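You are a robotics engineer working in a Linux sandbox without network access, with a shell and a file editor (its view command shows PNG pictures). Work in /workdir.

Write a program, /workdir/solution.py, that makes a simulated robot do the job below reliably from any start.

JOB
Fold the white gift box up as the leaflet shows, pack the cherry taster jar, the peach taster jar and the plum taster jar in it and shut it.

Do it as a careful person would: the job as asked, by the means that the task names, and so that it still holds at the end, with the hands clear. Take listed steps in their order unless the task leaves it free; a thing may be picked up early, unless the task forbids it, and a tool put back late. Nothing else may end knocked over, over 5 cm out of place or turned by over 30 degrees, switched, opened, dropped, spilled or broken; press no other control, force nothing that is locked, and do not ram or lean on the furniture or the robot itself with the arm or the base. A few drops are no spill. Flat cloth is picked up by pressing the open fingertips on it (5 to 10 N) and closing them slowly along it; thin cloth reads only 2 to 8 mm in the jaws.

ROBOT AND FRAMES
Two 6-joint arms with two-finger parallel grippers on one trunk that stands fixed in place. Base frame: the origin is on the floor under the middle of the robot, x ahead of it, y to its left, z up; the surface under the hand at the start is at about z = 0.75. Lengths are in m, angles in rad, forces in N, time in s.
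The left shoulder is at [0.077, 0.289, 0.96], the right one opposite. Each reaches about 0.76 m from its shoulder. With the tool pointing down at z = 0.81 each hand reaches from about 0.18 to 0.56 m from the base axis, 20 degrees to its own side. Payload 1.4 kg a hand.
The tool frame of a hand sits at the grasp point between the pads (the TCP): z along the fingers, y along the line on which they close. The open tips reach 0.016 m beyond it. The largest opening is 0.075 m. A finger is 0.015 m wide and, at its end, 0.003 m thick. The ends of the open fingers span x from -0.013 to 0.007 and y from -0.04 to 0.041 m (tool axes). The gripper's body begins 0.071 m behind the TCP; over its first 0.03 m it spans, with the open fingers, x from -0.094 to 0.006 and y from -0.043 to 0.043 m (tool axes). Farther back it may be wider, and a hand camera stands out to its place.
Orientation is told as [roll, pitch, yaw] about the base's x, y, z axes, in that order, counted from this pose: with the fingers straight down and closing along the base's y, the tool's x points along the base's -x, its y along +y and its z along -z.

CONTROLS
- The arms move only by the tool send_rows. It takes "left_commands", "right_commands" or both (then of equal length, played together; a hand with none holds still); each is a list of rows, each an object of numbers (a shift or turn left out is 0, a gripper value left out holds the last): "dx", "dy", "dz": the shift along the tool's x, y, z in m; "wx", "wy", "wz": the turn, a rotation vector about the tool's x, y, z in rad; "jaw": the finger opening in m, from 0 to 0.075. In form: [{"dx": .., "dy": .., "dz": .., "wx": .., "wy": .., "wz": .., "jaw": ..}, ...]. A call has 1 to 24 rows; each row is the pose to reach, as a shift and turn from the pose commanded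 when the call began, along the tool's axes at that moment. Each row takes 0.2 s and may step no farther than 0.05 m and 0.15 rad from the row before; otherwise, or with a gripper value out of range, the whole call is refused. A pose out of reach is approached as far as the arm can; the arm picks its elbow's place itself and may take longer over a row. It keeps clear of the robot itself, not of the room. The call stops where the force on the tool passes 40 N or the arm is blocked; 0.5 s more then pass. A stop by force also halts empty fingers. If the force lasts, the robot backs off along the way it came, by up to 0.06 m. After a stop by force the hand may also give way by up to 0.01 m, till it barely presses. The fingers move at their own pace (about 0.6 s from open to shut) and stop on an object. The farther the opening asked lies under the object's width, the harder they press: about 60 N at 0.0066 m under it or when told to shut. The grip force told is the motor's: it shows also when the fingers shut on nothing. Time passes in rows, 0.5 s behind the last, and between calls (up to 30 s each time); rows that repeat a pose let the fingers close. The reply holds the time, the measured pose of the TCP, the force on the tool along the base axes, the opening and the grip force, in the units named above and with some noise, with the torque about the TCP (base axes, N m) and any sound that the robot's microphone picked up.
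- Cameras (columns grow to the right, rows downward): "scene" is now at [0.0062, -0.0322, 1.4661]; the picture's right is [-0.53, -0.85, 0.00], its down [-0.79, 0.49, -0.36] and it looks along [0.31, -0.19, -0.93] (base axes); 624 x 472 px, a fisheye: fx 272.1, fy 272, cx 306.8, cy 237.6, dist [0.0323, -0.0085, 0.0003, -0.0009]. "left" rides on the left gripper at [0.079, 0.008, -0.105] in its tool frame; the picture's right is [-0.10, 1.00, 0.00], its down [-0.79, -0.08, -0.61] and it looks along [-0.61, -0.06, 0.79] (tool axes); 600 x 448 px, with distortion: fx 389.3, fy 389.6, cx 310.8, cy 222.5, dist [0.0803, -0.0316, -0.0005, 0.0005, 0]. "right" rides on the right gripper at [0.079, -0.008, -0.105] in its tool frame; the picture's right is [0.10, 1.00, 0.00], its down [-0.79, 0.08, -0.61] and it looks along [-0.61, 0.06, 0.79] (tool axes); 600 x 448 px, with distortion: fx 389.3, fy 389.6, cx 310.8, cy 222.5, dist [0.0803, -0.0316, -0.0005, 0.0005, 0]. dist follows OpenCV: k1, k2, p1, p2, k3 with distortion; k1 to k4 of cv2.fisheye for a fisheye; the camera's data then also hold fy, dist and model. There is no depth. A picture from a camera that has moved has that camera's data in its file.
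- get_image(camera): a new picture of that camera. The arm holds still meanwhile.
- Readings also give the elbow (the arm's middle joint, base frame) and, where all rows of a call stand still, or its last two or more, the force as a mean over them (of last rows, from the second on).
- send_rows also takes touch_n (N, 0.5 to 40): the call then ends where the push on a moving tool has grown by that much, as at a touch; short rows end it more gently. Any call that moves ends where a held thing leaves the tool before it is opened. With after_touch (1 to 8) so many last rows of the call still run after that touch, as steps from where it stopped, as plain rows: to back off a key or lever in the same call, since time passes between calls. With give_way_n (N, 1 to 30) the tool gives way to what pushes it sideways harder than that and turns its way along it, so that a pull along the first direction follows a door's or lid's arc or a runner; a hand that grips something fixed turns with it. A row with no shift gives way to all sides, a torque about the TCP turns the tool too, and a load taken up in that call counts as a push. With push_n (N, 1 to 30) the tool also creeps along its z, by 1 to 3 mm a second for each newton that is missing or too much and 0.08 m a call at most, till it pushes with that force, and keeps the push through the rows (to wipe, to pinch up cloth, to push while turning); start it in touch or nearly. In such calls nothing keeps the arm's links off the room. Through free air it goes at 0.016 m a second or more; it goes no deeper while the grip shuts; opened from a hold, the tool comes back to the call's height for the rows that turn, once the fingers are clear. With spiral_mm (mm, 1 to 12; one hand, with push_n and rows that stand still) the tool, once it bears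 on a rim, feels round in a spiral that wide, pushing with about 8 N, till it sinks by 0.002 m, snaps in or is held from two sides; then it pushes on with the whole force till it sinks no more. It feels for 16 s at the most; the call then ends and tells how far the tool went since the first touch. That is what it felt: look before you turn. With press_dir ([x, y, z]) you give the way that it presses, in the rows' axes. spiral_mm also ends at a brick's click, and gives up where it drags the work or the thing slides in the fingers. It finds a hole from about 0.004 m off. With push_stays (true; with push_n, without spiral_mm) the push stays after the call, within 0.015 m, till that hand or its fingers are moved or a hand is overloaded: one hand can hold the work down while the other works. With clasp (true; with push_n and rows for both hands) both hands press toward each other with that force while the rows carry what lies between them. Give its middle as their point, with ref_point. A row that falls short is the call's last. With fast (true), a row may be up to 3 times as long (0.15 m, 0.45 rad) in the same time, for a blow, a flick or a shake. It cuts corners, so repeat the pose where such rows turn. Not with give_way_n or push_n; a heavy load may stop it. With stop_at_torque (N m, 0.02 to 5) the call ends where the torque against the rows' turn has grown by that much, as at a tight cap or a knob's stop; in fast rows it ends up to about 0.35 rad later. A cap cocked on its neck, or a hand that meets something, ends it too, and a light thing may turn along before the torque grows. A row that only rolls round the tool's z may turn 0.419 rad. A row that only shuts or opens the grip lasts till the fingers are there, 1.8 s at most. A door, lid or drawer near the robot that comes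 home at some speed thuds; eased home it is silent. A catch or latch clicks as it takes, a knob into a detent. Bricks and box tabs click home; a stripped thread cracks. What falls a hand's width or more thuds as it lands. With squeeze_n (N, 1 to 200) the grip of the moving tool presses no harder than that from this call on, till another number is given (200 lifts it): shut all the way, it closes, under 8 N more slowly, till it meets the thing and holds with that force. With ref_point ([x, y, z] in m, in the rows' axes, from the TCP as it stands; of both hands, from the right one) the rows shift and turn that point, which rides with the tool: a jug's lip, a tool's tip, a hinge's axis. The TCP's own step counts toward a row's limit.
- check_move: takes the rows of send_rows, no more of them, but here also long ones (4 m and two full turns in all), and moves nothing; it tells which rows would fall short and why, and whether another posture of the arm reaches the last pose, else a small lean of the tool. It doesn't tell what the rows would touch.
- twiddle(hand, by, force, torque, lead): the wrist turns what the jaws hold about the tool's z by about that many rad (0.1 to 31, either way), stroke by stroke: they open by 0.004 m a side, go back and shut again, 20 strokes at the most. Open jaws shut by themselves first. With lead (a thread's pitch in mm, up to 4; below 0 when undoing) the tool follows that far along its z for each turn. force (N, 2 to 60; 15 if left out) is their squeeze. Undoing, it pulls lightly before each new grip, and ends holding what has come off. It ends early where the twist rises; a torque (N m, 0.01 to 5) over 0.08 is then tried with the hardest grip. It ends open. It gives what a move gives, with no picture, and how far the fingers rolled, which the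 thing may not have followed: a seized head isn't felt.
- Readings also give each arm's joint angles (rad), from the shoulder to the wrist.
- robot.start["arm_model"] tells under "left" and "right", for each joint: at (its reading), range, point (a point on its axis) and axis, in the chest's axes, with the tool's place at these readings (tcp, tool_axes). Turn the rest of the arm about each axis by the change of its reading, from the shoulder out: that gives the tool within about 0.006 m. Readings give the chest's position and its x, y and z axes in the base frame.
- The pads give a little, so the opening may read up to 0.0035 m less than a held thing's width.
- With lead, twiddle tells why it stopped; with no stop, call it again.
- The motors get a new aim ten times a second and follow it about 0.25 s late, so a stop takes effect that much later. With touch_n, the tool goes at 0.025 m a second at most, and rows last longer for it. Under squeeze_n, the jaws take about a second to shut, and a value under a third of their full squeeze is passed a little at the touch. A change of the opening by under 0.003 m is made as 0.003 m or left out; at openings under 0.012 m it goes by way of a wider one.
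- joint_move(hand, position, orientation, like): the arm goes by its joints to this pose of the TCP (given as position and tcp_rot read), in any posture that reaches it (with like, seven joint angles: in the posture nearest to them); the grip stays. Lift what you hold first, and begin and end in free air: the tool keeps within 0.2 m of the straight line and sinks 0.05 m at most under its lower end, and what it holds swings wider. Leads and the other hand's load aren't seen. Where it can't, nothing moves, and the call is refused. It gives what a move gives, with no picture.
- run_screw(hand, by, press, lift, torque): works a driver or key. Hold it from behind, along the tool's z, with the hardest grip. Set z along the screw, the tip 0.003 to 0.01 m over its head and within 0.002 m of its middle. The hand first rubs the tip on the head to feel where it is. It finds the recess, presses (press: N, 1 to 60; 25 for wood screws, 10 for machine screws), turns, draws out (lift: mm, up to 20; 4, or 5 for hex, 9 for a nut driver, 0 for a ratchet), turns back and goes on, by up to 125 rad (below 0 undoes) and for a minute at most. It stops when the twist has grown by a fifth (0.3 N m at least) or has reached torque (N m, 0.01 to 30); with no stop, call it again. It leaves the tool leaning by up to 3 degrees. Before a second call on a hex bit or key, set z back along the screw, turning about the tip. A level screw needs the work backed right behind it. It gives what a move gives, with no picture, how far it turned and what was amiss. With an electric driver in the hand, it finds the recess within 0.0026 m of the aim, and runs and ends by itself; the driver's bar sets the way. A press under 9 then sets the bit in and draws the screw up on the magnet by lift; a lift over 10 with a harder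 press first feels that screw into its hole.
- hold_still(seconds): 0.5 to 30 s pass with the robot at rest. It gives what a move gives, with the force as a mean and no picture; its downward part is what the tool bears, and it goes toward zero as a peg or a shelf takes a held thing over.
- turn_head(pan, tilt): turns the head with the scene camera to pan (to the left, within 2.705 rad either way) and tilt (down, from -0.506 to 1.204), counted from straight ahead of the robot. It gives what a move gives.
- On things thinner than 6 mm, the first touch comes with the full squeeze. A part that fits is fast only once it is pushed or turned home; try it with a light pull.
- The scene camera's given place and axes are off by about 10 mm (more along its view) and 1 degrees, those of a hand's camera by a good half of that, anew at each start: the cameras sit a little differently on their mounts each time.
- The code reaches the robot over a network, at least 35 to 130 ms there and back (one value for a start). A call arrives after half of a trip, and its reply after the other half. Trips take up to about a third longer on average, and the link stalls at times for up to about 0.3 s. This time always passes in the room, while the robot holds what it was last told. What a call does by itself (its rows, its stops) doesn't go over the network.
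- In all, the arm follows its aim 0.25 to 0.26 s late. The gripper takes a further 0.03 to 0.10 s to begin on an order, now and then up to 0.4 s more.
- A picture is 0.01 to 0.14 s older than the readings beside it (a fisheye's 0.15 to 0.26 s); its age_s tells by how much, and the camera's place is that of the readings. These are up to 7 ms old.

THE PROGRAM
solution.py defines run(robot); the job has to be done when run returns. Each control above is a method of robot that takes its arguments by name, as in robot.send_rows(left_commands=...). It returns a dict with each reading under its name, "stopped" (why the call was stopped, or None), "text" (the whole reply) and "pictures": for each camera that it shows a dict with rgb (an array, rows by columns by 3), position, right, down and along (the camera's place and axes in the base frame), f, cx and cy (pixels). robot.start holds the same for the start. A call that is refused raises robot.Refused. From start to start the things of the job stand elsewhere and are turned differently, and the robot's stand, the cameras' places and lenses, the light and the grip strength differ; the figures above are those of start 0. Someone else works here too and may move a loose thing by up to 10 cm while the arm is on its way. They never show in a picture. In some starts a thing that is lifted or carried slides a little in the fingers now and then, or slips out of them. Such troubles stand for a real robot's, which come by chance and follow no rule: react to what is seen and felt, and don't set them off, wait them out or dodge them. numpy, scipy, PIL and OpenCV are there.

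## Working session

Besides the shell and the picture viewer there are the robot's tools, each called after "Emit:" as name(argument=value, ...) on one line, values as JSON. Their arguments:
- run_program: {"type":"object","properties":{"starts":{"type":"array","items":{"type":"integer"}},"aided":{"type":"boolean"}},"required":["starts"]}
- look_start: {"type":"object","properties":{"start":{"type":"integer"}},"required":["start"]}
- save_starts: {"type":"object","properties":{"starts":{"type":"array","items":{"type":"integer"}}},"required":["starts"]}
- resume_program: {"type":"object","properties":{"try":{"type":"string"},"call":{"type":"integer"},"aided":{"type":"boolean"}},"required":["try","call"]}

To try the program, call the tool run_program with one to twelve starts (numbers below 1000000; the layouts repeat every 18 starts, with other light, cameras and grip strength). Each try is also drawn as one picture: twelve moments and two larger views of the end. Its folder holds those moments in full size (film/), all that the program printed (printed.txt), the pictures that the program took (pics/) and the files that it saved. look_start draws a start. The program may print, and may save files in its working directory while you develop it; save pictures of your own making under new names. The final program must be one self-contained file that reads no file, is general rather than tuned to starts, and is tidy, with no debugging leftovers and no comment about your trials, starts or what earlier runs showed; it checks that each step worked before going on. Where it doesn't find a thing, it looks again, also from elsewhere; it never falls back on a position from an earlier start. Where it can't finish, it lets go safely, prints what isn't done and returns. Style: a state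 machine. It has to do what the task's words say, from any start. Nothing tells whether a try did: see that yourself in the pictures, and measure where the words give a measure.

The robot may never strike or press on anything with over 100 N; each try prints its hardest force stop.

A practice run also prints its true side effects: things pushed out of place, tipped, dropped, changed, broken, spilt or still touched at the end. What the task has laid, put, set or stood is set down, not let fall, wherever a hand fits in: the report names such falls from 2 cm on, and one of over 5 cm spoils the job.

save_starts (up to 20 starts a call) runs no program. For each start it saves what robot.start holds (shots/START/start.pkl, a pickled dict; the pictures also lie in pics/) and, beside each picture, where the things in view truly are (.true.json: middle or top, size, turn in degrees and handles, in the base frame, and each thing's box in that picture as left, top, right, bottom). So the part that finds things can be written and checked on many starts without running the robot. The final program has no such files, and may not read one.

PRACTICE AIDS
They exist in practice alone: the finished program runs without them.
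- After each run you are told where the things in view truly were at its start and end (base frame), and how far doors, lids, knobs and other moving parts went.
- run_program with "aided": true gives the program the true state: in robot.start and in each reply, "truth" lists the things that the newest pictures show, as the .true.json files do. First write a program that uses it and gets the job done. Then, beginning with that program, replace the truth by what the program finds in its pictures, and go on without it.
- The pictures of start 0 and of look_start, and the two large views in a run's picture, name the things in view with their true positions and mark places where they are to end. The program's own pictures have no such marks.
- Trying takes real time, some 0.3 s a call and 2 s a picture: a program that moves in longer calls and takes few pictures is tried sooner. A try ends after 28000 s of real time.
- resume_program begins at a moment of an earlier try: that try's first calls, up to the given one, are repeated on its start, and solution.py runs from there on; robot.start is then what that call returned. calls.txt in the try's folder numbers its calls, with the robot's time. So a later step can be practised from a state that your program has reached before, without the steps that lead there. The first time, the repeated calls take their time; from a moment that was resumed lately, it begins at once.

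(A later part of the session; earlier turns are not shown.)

```bash
cd /workdir && cat src/main.py src/trace.py src/dbg.py exp/e46.py
```

```text
# ---------------------------------------------------------------- the job, step by step

class Step:
    """A piece of folding: when it is due, how it is done, the angles that it should leave, and seats that suit both arms."""

    def __init__(self, title, due, job, outcome, seats, tries=4):
        self.title, self.due, self.job, self.outcome, self.tries = title, due, job, outcome, tries
        self.seats = [(x, y, yaw * DEG) for x, y, yaw in seats]


def side_wall(side, angles):
    return dict(zip([(name, side) for name in ("outer", "top", "inner")], angles))


def rolled(box, side):
    return box["outer", side] > 78 and box["top", side] + box["inner", side] > 155


def eared(box):
    return max(box[name, side] for name in ("front ear", "back ear") for side in (1, -1)) > 40


SIDES = {1: "right", -1: "left"}
EAR_SEATS = {1: [(0.36, 0.14, -72), (0.35, 0.05, 87)], -1: [(0.35, 0.0, -124), (0.48, 0.12, 72)]}
ROLL_SEATS = {1: [(0.38, 0.09, -85)], -1: [(0.40, -0.03, -88)]}
LID_SEATS = [(0.41, 0.02, -97), (0.39, 0.05, -122)]
JAR_SEATS = [(0.40, 0.03, -128 * DEG), (0.40, 0.05, -55 * DEG)]


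def ear_step(wall, side):
    ear = (wall + " ear", side)
    return Step("fold the %s %s in" % (SIDES[side], ear[0]), lambda box: box[ear] < 76 and not rolled(box, side),
                lambda box: ear_job(box, wall, side), {ear: 88}, EAR_SEATS[side])


def tilt_step(side):
    return Step("raise the %s side wall" % SIDES[side], lambda box: box["outer", side] < 14,
                lambda box: tilt_job(box, side), {("outer", side): 21}, EAR_SEATS[side])


def roll_step(side):
    return Step("roll the %s side wall over" % SIDES[side], lambda box: not rolled(box, side),
                lambda box: roll_job(box, side), side_wall(side, (90, 88, 92)), ROLL_SEATS[side], tries=7)


def wing_step(side):
    return Step("fold the %s wing" % SIDES[side], lambda box: box["lid"] < 40 and box["wing", side] < 52,
                lambda box: wing_job(box, side), {("wing", side): 67}, LID_SEATS)


def crimp_step(side):
    return Step("crease the %s wing" % SIDES[side], lambda box: box["lid"] < 40 and box["wing", side] < 84,
                lambda box: crimp_wing_job(box, side), {("wing", side): 88}, LID_SEATS)


FOLDING = [
    Step("lift the floor off the table", lambda box: box["front"] < 14 and box["back"] < 5, pry_job, {"back": 8}, [(0.40, 0.08, 12)], tries=6),
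    Step("raise the front wall", lambda box: box["front"] < 14, raise_front_job, {"front": 25}, [(0.40, 0.08, 12)], tries=5),
    Step("raise the back wall", lambda box: box["back"] < 35, raise_back_job, {"back": 48}, [(0.41, 0.04, 33)]),
    Step("crease the front wall", lambda box: box["front"] < (60 if eared(box) else 80), crease_front_job,
         {"front": 87, ("front ear", 1): -14, ("front ear", -1): -14}, [(0.41, 0.06, 20)]),
    Step("crease the back wall", lambda box: box["back"] < (55 if eared(box) else 76), crease_back_job,
         {"back": 85, ("back ear", 1): -7, ("back ear", -1): -7}, [(0.43, 0.12, -12), (0.50, 0.09, 56)]),
    *[ear_step(wall, side) for side in SIDES for wall in ("front", "back")],
    *map(tilt_step, SIDES), *map(roll_step, SIDES)]

SHUTTING = [
    *map(wing_step, SIDES),
    Step("fold the tuck", lambda box: box["lid"] < 40 and box["tuck"] < 28, tuck_job, {"tuck": 39}, [(0.46, 0.0, -90), (0.40, 0.03, -122)]),
    Step("crease the tuck", lambda box: box["lid"] < 40 and box["tuck"] < 58, crimp_tuck_job, {"tuck": 70}, LID_SEATS),
    *map(crimp_step, SIDES),
    Step("shut the lid", lambda box: box["lid"] < 85, shut_job, {"lid": 90, "tuck": 89, ("wing", 1): 89, ("wing", -1): 89}, LID_SEATS)]


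class State(Enum):
    SURVEY = auto()
    CALIBRATE = auto()
    INSPECT = auto()
    PLAN = auto()
    RESEAT = auto()
    FOLD = auto()
    SEEK_JAR = auto()
    PICK_JAR = auto()
    PLACE_JAR = auto()
    RECOVER = auto()
    FINISH = auto()
    END = auto()


class Packer(Cell):
    """The state machine: each state is a method that does one thing and names the next state."""

    locate = staticmethod(locate)

    def __init__(self, robot):
        super().__init__(robot)
        self.calibrated, self.packed, self.counts = False, {}, Counter()
        self.step = self.choice = self.goal = self.pickup = None
        self.loose, self.others = (), []

    def run(self, state=State.SURVEY):
        while state is not State.END:
            try:
                state = getattr(self, "on_" + state.name.lower())()
            except (Trouble, self.rig.robot.Refused) as trouble:
                print("%s: %s" % (state.name.lower(), trouble))
                self.counts["troubles"] += 1
                state = State.END if state is State.FINISH else State.RECOVER if self.counts["troubles"] < 25 else State.FINISH
        print("Not done: " + "; ".join(self.left()) if self.left() else "The box is folded, packed and shut.")

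    def left(self):
        """What is still to do."""
        due = lambda steps: [step.title for step in steps if step.due(self.box)]
        return due(FOLDING) + ["pack the %s jar" % name for name in LIDS if name not in self.packed] + due(SHUTTING)

    def worn_out(self, what, most):
        self.counts[what] += 1
        return self.counts[what] > most

    def on_survey(self):
        self.rig.scene_error = np.zeros(6)
        self.rig.take(self.rig.robot.turn_head(pan=0.15 + 0.25 * (self.counts["surveys"] % 3 - 1) * bool(self.counts["surveys"]), tilt=1.2))
        if self.worn_out("surveys", 5):
            return State.FINISH
        share, seat = find_blank(self.survey_table())
        self.box = Box(seat)
        return State.CALIBRATE if share > 0.4 else State.SURVEY

    def on_calibrate(self):
        self.calibrate()
        self.survey_table()
        self.calibrated = True
        return State.PLAN

    def spreads(self, wide):
        """How far each crease may be from what is expected of it."""
        box = self.box
        spread = {p.name: 8 if abs(box[p.name]) > 3 or wide else 2.5 for p in PANELS[1:]}
        spread["lid"] = 6 if box["back"] > 30 else 2.5
        for side in SIDES:
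            if rolled(box, side) and not wide:
                spread.update({name: 1.5 for name in ("front", "back", ("front ear", side), ("back ear", side), *side_wall(side, "abc"))})
        spread.update({name: 30 for name in self.loose})
        return np.r_[1e-3, list(spread.values())] * DEG

    def on_inspect(self):
        """Look at the box, from new places, until the pictures agree on its state."""
        self.box_moved(self.shapes([]))
        lost = False
        for attempt in range(5):
            expected = self.box
            result = self.locate(self.glance(self.loose), expected, self.spreads(attempt > 2), self.others, lost)
            lost = not result or result.share < 0.45
            if not lost:
                self.box = result.box
                if result.share > 0.6 - 0.03 * attempt and apart(result.box.seat(), expected.seat()) < 45 * MM:
                    self.loose, self.others = (), []
                    return State.PLAN
        raise Trouble("the box can't be made out")

    def slot(self):
        """Where on the box's floor the next jar goes: as far to the left as the wings and the other jars allow."""
        slots = vec(np.arange(-49, 57)[:, None], [-4, 8, 20], 3).transpose(1, 0, 2).reshape(-1, 3) * MM
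        gaps = np.min([norm(slots - foot) for foot in self.packed.values()] + [np.ones(len(slots))], 0)
        return slots[np.argmax(np.minimum(gaps, 48 * MM))]

    def on_plan(self):
        """Find the next piece of work and a way to do it, where the box is or on a better seat."""
        self.wanted, self.step = None, next((step for step in FOLDING + SHUTTING if step.due(self.box)), None)
        if self.step not in FOLDING and len(self.packed) < len(LIDS):
            self.wanted = title = next(name for name in LIDS if name not in self.packed)
            if any(arm.laden for arm in self.arms):
                motions, state = [Ferry(self.box, None, self.slot(), (self.pickup.x[0],) * 2)], State.PLACE_JAR
            else:
                motions, state = [Ferry(self.box, self.jars[title], self.slot())], State.PICK_JAR
            seats = JAR_SEATS
        elif self.step:
            title, motions, seats, state = self.step.title, self.step.job(self.box), self.step.seats, State.FOLD
        else:
            return State.FINISH
        job = Job(self, *motions)
        self.choice = job.best()
        if not self.choice.good and self.counts["moves", title] < 7:
            far = job.best(seats, np.array([0.08, 0.1, 0.45]))
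            if not far.good:
                far = min(far, job.best([(0.4, 0.12, yaw) for yaw in (-2.4, -0.8, 0.8, 2.4)], np.array([0.14, 0.18, 0.9])), key=lambda choice: choice.cost)
            if far.cost < 0.7 * self.choice.cost and far.room > min(self.choice.room, 0.4):
                self.counts["moves", title] += 1
                self.goal = far.seat
                return State.RESEAT
        if self.choice.room < 0:
            raise Trouble("no way to " + title)
        return state

    def on_reseat(self):
        self.wanted = None
        choice = self.plan_move(self.goal)
        if not self.box_moved(self.shapes([self.approach(choice)])):
            self.perform(choice)
        return State.INSPECT

    def on_fold(self):
        step = self.step
        if self.box_moved(self.shapes([self.approach(self.choice)])):
            return State.FINISH if self.worn_out("false starts", 15) else State.INSPECT
        if self.worn_out(step, step.tries):
            return State.FINISH
        before = self.box
        self.loose, self.others = list(step.outcome), [before] + part_way(before, step.outcome)
        try:
            self.perform(self.choice)
        finally:
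            self.box = before.folded(step.outcome)
        return State.INSPECT

    def see_jar(self, sight, around, span, least=0.45):
        """Whether a picture shows the wanted jar near a place; then its foot is noted."""
        score, foot = find_jar(sight, self.wanted, self.level_at(around), span)
        if score > least:
            self.jars[self.wanted] = find_jar(sight, self.wanted, self.level_at(foot), 0.04)[1]
        return score > least

    def in_box(self):
        """Count the wanted jar as packed if it was last seen standing in the box."""
        foot = apply(inv(self.box.seat()), self.jars[self.wanted])
        if (abs(foot[:2]) < [0.075, 0.04]).all():
            self.packed[self.wanted] = foot
            del self.jars[self.wanted]
        return self.wanted in self.packed

    def on_seek_jar(self):
        """Look for the wanted jar all over the table, and then from close by at the likely places."""
        if self.worn_out(("searches", self.wanted), 6):
            return State.FINISH
        for arm in self.arms:
            self.park(arm)
        last, sight = self.jars[self.wanted], self.rig.sight()
        self.see_jar(sight, last, 0.14) or self.see_jar(sight, vec(0.43, -0.03, 0), 0.36, 0.3)
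        for place in (self.jars[self.wanted], self.box.T[:3, 3], last, (last + self.box.T[:3, 3]) / 2):
            arm = self.arms[int(place[1] < 0.1)]
            q = self.clear_postures(arm, place + 0.02 * RANDOM.normal(size=(4000, 3)), (0.25, 0.33))
            if len(q):
                self.travel(arm, min(q, key=lambda q: rotate(arm.tool_at(q) @ arm.mount, GAZE_IN_PICTURE)[2]), keep_other=False)
                if self.see_jar(self.rig.sight(arm), place, 0.14):
                    self.in_box()
                    return State.INSPECT
        return State.SEEK_JAR

    def on_pick_jar(self):
        choice, planned = self.choice, self.jars[self.wanted]
        arm = self.approach(choice)
        if not self.see_jar(self.rig.sight(arm), planned, 0.06):
            return State.SEEK_JAR
        if self.worn_out(("picks", self.wanted), 8):
            return State.FINISH
        if norm(self.jars[self.wanted] - planned) > 15 * MM:
            return State.PLAN
        self.pickup = Choice(Job(self, Ferry(self.box, self.jars[self.wanted], None)), choice.arms, choice.x, choice.cost)
        self.perform(self.pickup)
        arm.laden = holds_jar(arm)
        return State.PLAN if arm.laden else State.SEEK_JAR

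    def on_place_jar(self):
        choice, slot = self.choice, self.slot()
        arm = self.approach(choice)
        arm.laden = holds_jar(arm)
        if not arm.laden:
            return State.SEEK_JAR
        shapes = self.shapes([arm])
        if self.box_moved(shapes):
            return State.FINISH if self.worn_out("false starts", 15) else State.INSPECT
        held = apply(arm.tool @ inv(choice.keys[0][3].T), slot)
        score, seen = find_jar(shapes[0].sight, self.wanted, held, 0.035)
        off = np.clip(rotate(inv(self.box.seat()), seen - held)[0], -8 * MM, 8 * MM) * (score > 0.45)
        self.perform(Choice(Job(self, Ferry(self.box, None, slot - off * EX)), choice.arms, choice.x, choice.cost))
        arm.laden = False
        return State.PLAN if self.see_jar(self.rig.sight(arm), apply(self.box.seat(), slot), 0.05) and self.in_box() else State.SEEK_JAR

    def on_recover(self):
        """Get the hands out of whatever went wrong, and look again."""
        for arm in sorted(self.arms, key=lambda arm: -arm.tool[2, 3]):
            arm.laden = arm.laden and holds_jar(arm)
            try:
                self.park(arm)
            except Trouble:
                self.back_out(arm, arm.jaw)
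        return State.INSPECT if self.calibrated else State.SURVEY

    def on_finish(self):
        """Put back a jar that is still held, and take the hands away."""
        for arm in self.arms:
            if arm.laden:
                keys = Job(self, Ferry(self.box, self.jars[self.wanted], None)).keys(np.r_[self.pickup.x[:-3], 0, 0, 0])[0][::-1]
                q = arm.solve(on_table(0, 0, 0) @ np.array([key.T for key in keys]))[0]
                self.travel(arm, q[0], keep_other=False)
                for goal, key in zip(q[1:], keys[1:]):
                    self.rig.move(arm, goal, key.jaw, speed=0.05, rest=4)
                arm.laden = False
        for arm in sorted(self.arms, key=lambda arm: -arm.tool[2, 3]):
            self.park(arm)
        return State.END


GAZE_IN_PICTURE = EZ


def holds_jar(arm):
    return 33 * MM < arm.gap < 48 * MM


def part_way(box, outcome):
    """States in which a step may leave a side flap that it didn't get home."""
    sides = [name[1] for name in outcome if name[0] == "inner"]
    curls = [(0, 0), (15, 15), (28, 38), (41, 63), (60, 70), (95, 65)]
    return [box.folded(side_wall(side, (outer, *curl))) for side in sides for outer in range(10, 91, 10) for curl in curls]


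def run(robot):
    Packer(robot).run()


import traceback
CPU = time.process_time


class Traced(Packer):
    LIMIT = 3300
    STOP = None

    def clock(self):
        return self.rig.reply['clock']

    def say(self, *a):
        print('%d' % self.clock(), *a, flush=True)

    def run(self, state=State.SURVEY):
        crashes = 0
        while state is not State.END:
            if self.clock() > self.LIMIT or crashes > 2 or (self.STOP and self.STOP(self)):
                return self.say('STOPPED', self.left(), state_text(self.rig.reply))
            if state is State.PLAN:
                checkpoint(self, counts={k: v for k, v in self.counts.items() if isinstance(k, str)})
            t = CPU()
            self.say('--', state.name, 'n%d' % self.rig.robot.n, (self.step.title if state is State.FOLD else self.wanted if 'JAR' in state.name else ''))
            try:
                state = getattr(self, "on_" + state.name.lower())()
            except (Trouble, self.rig.robot.Refused) as trouble:
                self.say("TROUBLE %s: %s" % (state.name.lower(), trouble))
                self.counts["troubles"] += 1
                state = State.END if state is State.FINISH else State.RECOVER if self.counts["troubles"] < 25 else State.FINISH
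            except Exception:
                traceback.print_exc(file=sys.stdout); crashes += 1
                state = State.RECOVER
        self.say('END', self.left(), state_text(self.rig.reply), 'cpu %d' % CPU())

    def on_calibrate(self):
        r = Packer.on_calibrate(self)
        self.say('cal', self.misfit, box_text(self.box), '|', state_text(self.rig.reply), {k: v.round(3) for k, v in self.jars.items()})
        return r

    def on_plan(self):
        t = CPU()
        r = Packer.on_plan(self)
        if r is not State.FINISH:
            ch = self.choice
            self.say('plan %s: %s cost %.0f room %.2f cpu %d' % (self.wanted or self.step.title, ch.arms[0].side[0], ch.cost, ch.room, CPU() - t),
                     '-> (%.2f %.2f %d)' % (*self.goal[:2, 3], heading(self.goal) / DEG) if r is State.RESEAT else '')
        return r

    def shapes(self, arms):
        self.last_shapes = Packer.shapes(self, arms)
        return self.last_shapes

    def keep(self, tag, **more):
        sights = [(dict(s.sight.view.__dict__, rgb=cv2.imencode('.jpg', s.sight.view.rgb, [1, 97])[1]), s.sight.T, zlib.compress((s.sight.hidden > 0).tobytes())) for s in self.last_shapes]
        pickle.dump(dict(sights=sights, true=dict(TRUE), table=self.table, **more), open('%s%d.pkl' % (tag, self.rig.robot.n), 'wb'))

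    def box_moved(self, shapes):
        before = self.box
        moved = Packer.box_moved(self, shapes)
        if moved:
            self.say('moved', box_text(before).split('box')[1], box_text(self.box).split('box')[1], '| true', state_text(self.rig.reply))
            self.keep('moved', expected=(before.T, before.angles))
        return moved

    def locate(self, shapes, expected, spread, others, lost):
        t = CPU()
        r = locate(shapes, expected, spread, others, lost)
        self.keep('look', expected=(expected.T, expected.angles), spread=spread, others=[b.angles for b in others], lost=lost, got=r and (r.box.T, r.box.angles))
        state_text(self.rig.reply)
        if r and 'box' in TRUE:
            tb = true_box(); d = (r.box.angles - tb.angles) / DEG
            self.say('look%d sh%.2f' % (len(shapes), r.share), box_text(r.box), 'ERR %.0f %.0f y%.1f' % (*(r.box.T[:2, 3] - tb.T[:2, 3]) * 1000, wrap(heading(r.box.T) - heading(tb.T)) / DEG),
                     ' '.join('%s%+d' % (short(p.name), v) for p, v in zip(PANELS, d) if abs(v) > 4), 'cpu %.0f' % (CPU() - t))
        else:
            self.say('look', r and (r.share, box_text(r.box)))
        return r

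    def perform(self, choice):
        self.say('do', '+'.join(type(m).__name__ for m in choice.job.motions), ' '.join('%.2f' % v if abs(v) < 10 else '%d' % v for v in choice.x))
        rig, seat = self.rig, self.box.seat()
        def noted(motions, **pace):
            r = Rig.move_together(rig, motions, **pace)
            if len(motions) > 1 or 'rest' in pace:
                note(rig, '   .', list(motions)[-1], seat)
            return r
        rig.move_together = noted
        try:
            Packer.perform(self, choice)
        finally:
            del rig.move_together

    def see_jar(self, sight, around, span, least=0.45):
        score, foot = find_jar(sight, self.wanted, self.level_at(around), span)
        r = Packer.see_jar(self, sight, around, span, least)
        true = [t['centre'] for n, t in TRUE.items() if isinstance(n, str) and self.wanted in n and 'centre' in t]
        self.say('jar %s %.2f' % (self.wanted, score), (self.jars[self.wanted] if r else foot).round(3), 'true', true)
        return r

import sys


np.set_printoptions(precision=3, suppress=True, linewidth=220)
SHORT = {'front wall': 'front', 'back wall': 'back', 'lid': 'lid', 'tuck flap': 'tuck'}
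for _s, _l in (('left', -1), ('right', 1)):
    for _a, _b in (('front ear', 'front ear'), ('back ear', 'back ear'), ('outer wall', 'outer'), ('wall top', 'top'), ('inner wall', 'inner'), ('lid wing', 'wing')):
        SHORT[_s + ' ' + _a] = (_b, _l)
TRUE = {}


def short(name):
    if isinstance(name, str):
        return {'front': 'F', 'back': 'B', 'lid': 'L', 'tuck': 'TK'}.get(name, name)
    return 'lr'[name[1] > 0] + {'front ear': 'fe', 'back ear': 'be', 'outer': 'O', 'top': 'T', 'inner': 'I', 'wing': 'W'}[name[0]]


def truth(r):
    cur = {}
    tr = r.get('truth') or []
    for t in (tr['things'] if isinstance(tr, dict) else tr):
        n = t['name'].replace('white gift box', '').strip()
        cur[SHORT.get(n, n or 'box')] = t
    TRUE.update(cur)
    return cur


def true_box():
    b = TRUE['box']
    return Box(on_table(b['centre'][0], b['centre'][1], b['yaw'] * DEG), [TRUE.get(p.name, {'now': 0})['now'] * DEG for p in PANELS])


def state_text(r):
    cur = truth(r)
    b = cur.get('box')
    s = ' '.join('%s=%d' % (short(k), round(cur[k]['now'])) for k in SHORT.values() if k in cur and abs(cur[k]['now']) > 2.4)
    return s + (' (%d %d y%d t%d)' % (*np.round(np.array(b['centre'][:2]) * 1000), b['yaw'], b['tilt']) if b else '')


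def box_text(box):
    s = ' '.join('%s=%d' % (short(p.name), round(box[p.name])) for p in PANELS[1:] if abs(box[p.name]) > 1.4)
    return s + ' box(%.3f %.3f %.3f y%d t%d)' % (*box.T[:3, 3], round(heading(box.T) / DEG), round(np.arccos(min(box.T[2, 2], 1)) / DEG))


def note(rig, tag, arm=None, B=None):
    r = rig.reply
    s = ''
    if arm is not None:
        Bi = np.eye(4) if B is None else inv(B)
        s = '%s %d,%d,%d F %d,%d,%d g%d' % (arm.side[0], *np.round(apply(Bi @ arm.tool, TIP) * 1000), *np.round(Bi[:3, :3] @ arm.push()), round(arm.gap * 1000))
    extra = [l for l in r['text'].split('\n') if l and not l.startswith(('stops so', 'left_', 'right_', 'clock', 'chest', 'head', 'left joints', 'right joints'))]
    print('%d %s %s | %s %s' % (r['clock'], tag, s, state_text(r), ' '.join(extra)[:200]))


VERBOSE = True
import pickle, base64, zlib, time


class Counted:
    def __init__(self, robot, start=None, n=0):
        self.robot, self.n, self.start, self.Refused = robot, n, start or robot.start, robot.Refused

    def __getattr__(self, name):
        f = getattr(self.robot, name)
        def call(**k):
            self.n += 1
            r = f(**k)
            truth(r)
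            return r
        return call


def checkpoint(c, **more):
    start = {k: v for k, v in c.rig.robot.start.items() if k in ('arm_model', 'chest axes', 'chest position') or k.startswith(('left_', 'right_'))}
    start['pictures'] = {k: dict(v, rgb=np.zeros(v['rgb'].shape[:2]+(0,), np.uint8)) for k, v in c.rig.robot.start['pictures'].items()}
    d = dict(start=start, n=c.rig.robot.n, arms=[(a.error, a.aim, a.jaw, a.reading, a.gap) for a in c.arms], scene=c.rig.scene_error, box=(c.box.T, c.box.angles),
             things=[(s.seat, s.half, s.top, s.radius) for s in c.things], table=c.table, jars=c.jars, true=dict(TRUE), more=more, packed=getattr(c, 'packed', {}))
    pickle.dump(d, open('cp%d.pkl' % d['n'], 'wb'))


def restore(robot, d, cls=None):
    if isinstance(d, str):
        d = pickle.loads(zlib.decompress(base64.b64decode(d)))
    c = (cls or Packer)(Counted(robot, d['start'], d['n']))
    for a, v in zip(c.arms, d['arms']):
        a.error, a.aim, a.jaw, a.reading, a.gap = v
    for a in c.arms: a.lens.size, a.lens.rgb = np.array([600, 448]), np.zeros((448, 600, 3), np.uint8)
    c.rig.scene_error, c.box, c.table = d['scene'], Box(*d['box']), d['table']
    c.tray, c.leaflet = [Slab(*seat[:2, 3], heading(seat), *(2 * half), *rest) for seat, half, *rest in d['things'][:2]]
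    c.jars, c.packed, c.calibrated = d.get('jars', {}), d.get('packed', {}), True
    if c.jars: c.tray.top = TRAY[2]
    c.rig.reply = robot.start
    TRUE.update(d['true'])
    c.more = d['more']
    return c


def explain(ch, limit=0.8):
    if not VERBOSE: return print('  %s cost %.0f room %.2f at %.2f %.2f %d' % (ch.arms[0].side[0], ch.cost, ch.room, *ch.x[-3:-1], ch.x[-1] / DEG))
    job, arms = ch.job, ch.arms
    x = ch.x[None]; seats = on_table(*x[:, -3:].T); keys = job.keys(x)
    flaws = job.rooms(arms, x)[1]
    out = ['%s cost %.1f room %.2f flaws %.1f seat %.1f' % (arms[0].side[0], ch.cost, ch.room, (flaws ** 2).sum(), cost_of(job.cell.seat_lack(seats))[0])]
    centres, now = [], {}
    for h, (arm, ks) in enumerate(zip(arms, keys)):
        q, give, room = job.reach(arm, seats, ks)
        if room.min() < limit: out.append('%d.%d %s %.1f' % (h, room.argmin() % len(ks), ['lee', 'aimlee', 'lag', 'table', 'jump'][room.argmin() // len(ks)], room.min()))
        centres.append(both_balls(arm, q, np.array([k.gap for k in ks]), give))
        r = room_around(centres[-1], job.cell.things)[:, 0]
        if r.min() < limit: out.append('%d.%d obst %.1f b%d' % (h, r.min(1).argmin(), r.min(), r.min(0).argmin()))
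    for h, (m, part) in enumerate(zip(job.motions, np.split(x.T, job.cuts))):
        if min([9] + [r[0] for r in m.rooms(*part)]) < limit: out.append('%d own' % h)
    for moment in moments(keys):
        for hand, i in moment.items(): now[hand] = keys[hand][i], centres[hand][:, i]
        box = keys[hand][i].box or box
        for h, (k, at) in now.items():
            r = room_at(at[0], box, seats, k.touched, k.depth)[0]
            if r.min() < limit and (h == hand or r.min() < 0.6): out.append('%d.%d box(h%d) %.1f b%d' % (hand, i, h, r.min(), r.argmin()))
        if len(now) == 2:
            r = room_between(now[0][1], now[1][1]).min()
            if r < limit: out.append('%d.%d arms %.1f' % (hand, i, r))
    print('  ' + '; '.join(out)[:300]); print('  x', ' '.join('%.2f' % v if abs(v) < 10 else '%d' % v for v in ch.x))


def run(robot):
    Traced(Counted(robot)).run()
```

```bash
cd /workdir && cat src/rig.py src/plan.py
```

```text
# ---------------------------------------------------------------- the robot

class Rig:
    """Moves the arms along paths of true joint angles, and takes pictures."""

    def __init__(self, robot):
        self.robot = robot
        self.arms = [Arm(robot.start, side) for side in ("left", "right")]
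        self.scene_error = np.zeros(6)
        self.reply, self.clicks = robot.start, 0

    def other(self, arm):
        return self.arms[arm is self.arms[0]]

    def take(self, reply):
        self.reply = reply
        self.clicks += "click" in reply["text"]
        for arm in self.arms:
            arm.read(reply)
        return reply

    def rows(self, ways, speed):
        """For each arm the aims of its joints and its opening in every row, along straight lines between given ones."""
        ways = {arm: np.vstack([arm.aims, way]) for arm, way in ways.items()}
        stops = np.arange(len(next(iter(ways.values()))))
        along = lambda way, t: np.stack([np.interp(t, stops, k) for k in way.T], -1)
        t, steps = np.linspace(0, stops[-1], 16 * stops[-1] + 1), []
        for arm, way in ways.items():
            fine = along(way, t)
            T = arm.chain.forward(fine[:, :6])[0]
            steps += [norm(np.diff(T[:, :3, 3], axis=0)) / (0.2 * speed),
                      norm(rotvec(T[1:, :3, :3] @ np.swapaxes(T[:-1, :3, :3], 1, 2))) / min(0.13, 1.2 * speed),
                      np.abs(np.diff(fine[:, :6], axis=0)).max(1) / 0.16, np.abs(np.diff(fine[:, 6])) / 0.02]
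        count = np.r_[0, np.cumsum(np.max(steps, 0) + 1e-6)]
        t = np.interp(np.linspace(0, count[-1], int(count[-1]) + 2)[1:], count, t)
        return {arm: along(way, t) for arm, way in ways.items()}

    def send(self, paths, options):
        """One call's worth of rows; gives how many were done before a stop or one that fell short, else None."""
        commands, poses = {}, {}
        for arm, path in paths.items():
            poses[arm] = np.array([arm.aim, *arm.chain.forward(path[:24, :6])[0]])
            commands[arm.side + "_commands"] = rows = []
            for D, jaw in zip(inv(arm.aim) @ poses[arm][1:], path[:, 6]):
                rows.append(dict(zip(("dx", "dy", "dz", "wx", "wy", "wz"), map(float, np.r_[D[:3, 3], rotvec(D[:3, :3])]))))
                if abs(jaw - arm.jaw) > 4 * MM or (jaw == path[-1, 6] and jaw != arm.jaw):
                    rows[-1]["jaw"] = arm.jaw = float(np.clip(jaw, 0, WIDE))
            arm.aim = poses[arm][-1]
        reply = self.take(self.robot.send_rows(**commands, **options))
        if reply["stopped"]:
            row = re.search(r"stopped in row (\d+)", reply["text"])
            done = int(row[1]) - 1 if row else len(rows) - 1
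            for arm in self.arms:
                arm.aim = arm.reading
            for arm, path in paths.items():
                arm.jaw = path[done, 6]
            return done
        short = re.search(r"out of reach.*?row (\d+).*?short by ([\d.]+) m and ([\d.]+) rad", reply["text"])
        if short:
            for arm in paths:
                last, missed = poses[arm][int(short[1]) - 1:][:2]
                step = difference(missed, last)
                lost = (float(short[2]) + 0.1 * float(short[3])) / (norm(step[3:]) + 0.1 * norm(step[:3]) + 1e-9)
                arm.aim, arm.astray = nudged(last, max(1 - lost, 0) * step), True
            return int(short[1]) - 1

    def follow(self, ways, speed, rest=0, persist=0, **options):
        """Play aims of the joints; so many times go on although something slid out from between the fingers."""
        idle = {arm: arm.aims[None] for arm in self.arms if arm not in ways}
        paths = {arm: np.vstack([path] + [path[-1]] * rest) for arm, path in self.rows(ways, speed).items()}
        for first in range(0, len(next(iter(paths.values()))), 24):
            done = self.send({arm: path[first:] for arm, path in paths.items()}, options)
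            if done is not None:
                slid = "left the tool" in str(self.reply["stopped"])
                if slid and idle:
                    self.send(self.rows(idle, speed), {})
                rest_of_way = {arm: path[first + done:] for arm, path in paths.items()}
                return bool(slid and persist) and self.follow(rest_of_way, speed, rest, persist - 1, **options)
        return True

    def move_together(self, motions, speed=0.18, dwell=0, **options):
        """Take arms through true joint angles, leaning on the soft joints so that the fingertips exert given loads."""
        ways = {arm: np.c_[qs - arm.bend(qs) + arm.give(qs, loads), np.broadcast_to(jaws, len(qs))] for arm, (qs, jaws, loads) in motions.items()}
        done = self.follow(ways, speed, **options)
        if done and dwell:
            self.take(self.robot.hold_still(seconds=dwell))
        return done

    def settle(self, arm):
        """In free air, tell an arm its pose anew if a row has fallen short."""
        if arm.astray:
            T, angles = arm.reading, self.reply[arm.side + "_joint angles"]
            turned = Rotation.from_matrix(T[:3, :3] @ DOWN).as_euler("xyz")
            try:
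                self.take(self.robot.joint_move(hand=arm.side, position=T[:3, 3].tolist(), orientation=turned.tolist(), like=list(angles)))
                arm.aim, arm.astray = T, False
            except self.robot.Refused:
                pass

    def move(self, arm, qs, jaws=None, **options):
        return self.move_together({arm: (np.atleast_2d(qs), arm.jaw if jaws is None else jaws, np.zeros(6))}, **options)

    def sight(self, arm=None):
        """A picture from a hand's camera, or from the scene camera, with the camera's true pose."""
        name = arm.side if arm else "scene"
        self.picture = self.robot.get_image(camera=name)
        view = View(self.picture["pictures"][name])
        T = arm.camera(view.T) if arm else nudged(view.T, self.scene_error)
        return Sight(view, T, np.vstack([np.c_[balls(a, a.q, a.gap), RADII] for a in self.arms]))


# ---------------------------------------------------------------- room to move

# Balls (x, z or x, y, z, then radius) that fill a finger and the rest of a hand, in the tool frame.
FINGER = np.array([(-3.5, 13.5, 2), (3.5, 13.5, 2), (-10, 6, 2.5), (3.5, 6, 2.5), (-17, -3, 3), (-7, -3, 3), (3, -3, 3),
                   (-26, -13, 4), (-12, -13, 4), (2, -13, 4), (-37, -24, 6), (-18, -24, 6), (0, -24, 6),
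                   (-55, -38, 8), (-37, -38, 8), (-19, -38, 8), (-2, -38, 8),
                   (-88, -54, 12), (-67, -52, 12), (-45, -54, 12), (-23, -54, 12), (-2, -54, 12)]) * MM
BODY = np.array([(x, y, -76, 19) for x in (-80, -44, -8) for y in (-28, 0, 28)]
                + [(-44, 0, -110, 33), (-44, 0, -150, 34), (0, 0, -122, 9), (22, 0, -122, 9), (44, 0, -122, 9),
                   (84, 0, -112, 27)]) * MM
HAND = np.vstack([np.c_[FINGER[:, 0], s * FINGER[:, 2], FINGER[:, 1:]] for s in (1, -1)] + [BODY])
LOAD = np.array([0, 0, 11, 29]) * MM
OPENING = np.outer(np.repeat([0.5, -0.5, 0], [len(FINGER), len(FINGER), len(BODY)]), EY)
RADII = np.r_[HAND[:, 3], np.array([37, 40] + [42] * 10 + [45]) * MM].astype(np.float32)
DEPTH = np.r_[TIP[2] - HAND[:, 2], [0.2] * 4]
OUTER = len(DEPTH)
NEED = np.clip(2 * MM + 0.08 * DEPTH, 2 * MM, 14 * MM).astype(np.float32)
COARSE = np.flatnonzero((RADII > 7 * MM) | (RADII < 2.2 * MM))


def balls(arm, q, jaw, base=None):
    """The centres of the balls that fill an arm, from its fingertips back to its foot."""
    T, P, axes = arm.chain.forward(q)
    foot, shoulder, elbow, wrist, bend = np.moveaxis(P, -2, 0)[:5]
    back, steps = np.cross(unit(wrist - elbow), axes[..., 2, :]), np.linspace(0, 1, 5)
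    links = [2 * bend - apply(T, arm.chain.wrist), bend] + [wrist + t * (elbow - wrist + back * 50 * MM) for t in steps]
    links += [elbow + t * (shoulder - elbow) for t in steps] + [foot]
    hand = apply(T, HAND[:, :3] + np.asarray(jaw)[..., None, None] * OPENING)
    centres = np.concatenate([hand, np.stack(links, -2)], -2).astype(np.float32)
    return apply((arm.base() if base is None else base).astype(np.float32), centres)


def both_balls(arm, q, jaw, give=0):
    """An arm's balls as they truly lie and as the robot is told; both must keep clear of the other arm's."""
    return np.array([balls(arm, q, jaw), balls(arm, q - arm.bend(q) + give, jaw, np.eye(4))])


def standing(arm):
    return both_balls(arm, arm.q[None], arm.gap, arm.chain.inverse(arm.aim)[0] - arm.chain.inverse(arm.reading)[0])


class Slab:
    """An obstacle: an upright block, or with a radius a round thing."""

    def __init__(self, x, y, yaw, length, width, top, radius=0.0):
        self.seat, self.half, self.top, self.radius = on_table(x, y, yaw), np.array([length, width]) / 2, top, radius
        self.back = inv(self.seat).astype(np.float32)

    def distance(self, pts):
        """How far points (3 by n) are from the block."""
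        d = self.back[:3, :3] @ pts + self.back[:3, 3:]
        outside = lambda d: np.sqrt((np.maximum(d, 0) ** 2).sum(0)) + np.minimum(d.max(0), 0)
        return outside(np.array([outside(abs(d[:2]) - self.half[:, None].astype(np.float32)) - self.radius, d[2] - self.top]))


ROBOT_BODY = [Slab(0, 0, 0, 0.32, 0.84, 0.15), Slab(0, 0, 0, 0.12, 0.12, 0.8)]


def columns(pts):
    return np.ascontiguousarray(pts.reshape(-1, 3).T, np.float32)


def gap_among(pts, obstacles):
    flat = columns(pts)
    return np.min([slab.distance(flat) for slab in obstacles] + [np.ones_like(flat[0])], 0).reshape(pts.shape[:-1])


# A room is a clearance in units of its need: 1 is the least that is comfortable.

def room_at(centres, box, seat, touched=(), depth=0):
    """The outer balls' room at the box; the fingers' ends may touch some panels."""
    local = apply(inv(seat).astype(np.float32), centres[:, :OUTER])
    gap = box.distance(columns(local), touched, np.tile(DEPTH < depth, len(local)))
    return (gap.reshape(-1, OUTER) - RADII[:OUTER]) / NEED


def room_around(centres, things):
    """The outer balls' room at things on the table and, true or told, at the robot's body."""
    outer = centres[..., :OUTER, :]
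    gap = np.minimum(gap_among(outer[0], things), gap_among(outer, ROBOT_BODY).min(0))
    return (gap - RADII[:OUTER]) / (NEED + 6 * MM)


def room_between(a, b):
    """The room of one arm's coarse balls from the other arm."""
    a, b, radii = a[..., COARSE, :], b[..., COARSE, :], RADII[COARSE]
    squares = -2 * a @ np.swapaxes(b, -1, -2)
    squares += (a * a).sum(-1)[..., None] + 1e-6
    squares += (b * b).sum(-1)[..., None, :]
    gaps = np.sqrt(squares, out=squares)
    gaps -= radii[:, None]
    return (gaps.min(-2).min(0) - radii) / (14 * MM)


def free_room(arm, q, jaw, other, box, things):
    """The rooms of an arm's postures among all that stands still."""
    centres = both_balls(arm, q, jaw)
    near = np.minimum(room_at(centres[0], box.local(), box.seat()), room_around(centres, things))
    rooms = [near, room_between(standing(other), centres)]
    if arm.laden:
        jar = apply(arm.tool_at(q), LOAD[:3])
        gap = np.minimum(box.local().distance(columns(apply(inv(box.seat()), jar))), gap_among(jar, things))
        rooms.append((gap[:, None] - LOAD[3]) / (8 * MM))
    return np.hstack(rooms)


def lack(room):
    """Shortfalls for rooms: a mild one below 1.6 and a steep one below 0.8."""
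    return np.concatenate([1.6 - room, 4 * (0.8 - room)], -1)


def cost_of(shortfalls):
    return (np.maximum(shortfalls, 0) ** 2).sum(-1)


def newton_step(value, slope, damping, least, most):
    """The bounded, damped step that does most for linearised shortfalls."""
    near = value > -0.3 * abs(slope).sum(1)
    value, slope = value[near], slope[near]
    step, held = np.zeros(len(least)), np.zeros(len(least), bool)
    for share in (1, 0.6, 0.6, 0.6, 0.5, 0.5):
        active = value + slope @ step > 0
        pull = slope[active].T @ (value + slope @ step)[active] + damping * step
        held = ((step <= least) & (pull > 0)) | ((step >= most) & (pull < 0))
        step = np.clip(step - share * np.linalg.solve(slope[active].T @ slope[active] + np.diag(damping + 1e9 * held), pull), least, most)
    return step


def descend(shortfalls, x, lo, hi, rounds):
    """Lower the cost from each row of x; every round goes on with only so many of the best."""
    span = hi - lo
    probes = np.vstack([np.zeros(len(span)), np.diag(span)[span > 0] * 1e-3])
    tries = [dict(cost=np.inf, next=row, damping=1.0) for row in x]
    for count in rounds:
        tries = sorted(tries, key=lambda t: t["cost"])[:count]
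        values = shortfalls(np.vstack([t["next"] + probes for t in tries])).reshape(len(tries), len(probes), -1)
        for t, value in zip(tries, values):
            cost = cost_of(value[0])
            t["damping"] *= 0.5 if cost < t["cost"] else 5
            if cost < t["cost"]:
                t.update(cost=cost, x=t["next"], value=value[0], slope=(value[1:] - value[0]).T / 1e-3)
            least, most = ((bound - t["x"])[span > 0] / span[span > 0] for bound in (lo, hi))
            step = newton_step(t["value"], t["slope"], t["damping"] * (20 * t["cost"] + 5), least, most)
            t["next"] = t["x"] + step @ probes[1:] / 1e-3
    best = min(tries, key=lambda t: t["cost"])
    return best["x"], best["cost"]


JOINT_WEIGHTS = np.array([2, 2, 2, 1, 1, 0.7])


def route(arm, goal, jaw, other, box, things):
    """Joint angles that lead an arm through free air to a goal, or None."""
    start, t = arm.q, np.linspace(0, 1, 9)[1:, None]

    def judge(vias):
        stops = np.concatenate([np.tile(start, (len(vias), 1, 1)), vias.reshape(-1, 2, 6), np.tile(goal, (len(vias), 1, 1))], 1)
        legs = np.diff(stops, axis=1)
        q = stops[:, :-1, None] + t * legs[:, :, None]
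        room = free_room(arm, q.reshape(-1, 6), jaw, other, box, things).reshape(len(vias), -1)
        length = (legs * JOINT_WEIGHTS).reshape(len(vias), -1)
        return np.c_[2 * lack(room), 0.3 * (4 - room), length, -length], room.min(1)

    lo, hi = np.tile(arm.chain.lo + 0.15, 2), np.tile(arm.chain.hi - 0.15, 2)
    least = min(0.4, free_room(arm, np.array([start, goal]), jaw, other, box, things).min() - 0.3)
    vias = straight = np.r_[(2 * start + goal) / 3, (start + 2 * goal) / 3]
    for spread, enough in ((0.3, 3), (0.7, least), (1.2, least)):
        if judge(vias[None])[1][0] > enough:
            break
        tries = np.clip(straight + spread * RANDOM.normal(size=(40, 12)), lo, hi)
        tries = tries[np.argsort(cost_of(judge(tries)[0]))]
        vias = descend(lambda x: judge(x)[0], tries, lo, hi, [2] * 2 + [1] * 5)[0]
    return np.vstack([vias.reshape(2, 6), goal]) if judge(vias[None])[1][0] > least else None


def tool_turn(lean_x, lean_y, roll):
    """A tool rolled about the vertical, its fingers then swung toward x and y by these angles."""
    return turn(vec(lean_y, -lean_x, 0)) @ turn(vec(0, 0, roll)) @ DOWN


def placed(R, p, point=TIP):
    """The tool pose that has a point of the tool at p."""
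    return pose(R, p - rotate(R, point))


def backed(T, distance):
    return shifted(T, -np.asarray(distance)[..., None] * T[..., :3, 2])


GAZE = unit([-0.42, 0, 0.91])


def viewpoints(arm, target, distance, count):
    """Random reachable postures whose camera has the target in the clear part of its picture."""
    R = tool_turn(*RANDOM.uniform(-1.1, 1.1, (2, count)), RANDOM.uniform(-np.pi, np.pi, count))
    q, leeway = arm.solve(placed(R, target, arm.mount[:3, 3] + GAZE * RANDOM.uniform(*distance, (count, 1))))
    return q[leeway > 0.15]
```

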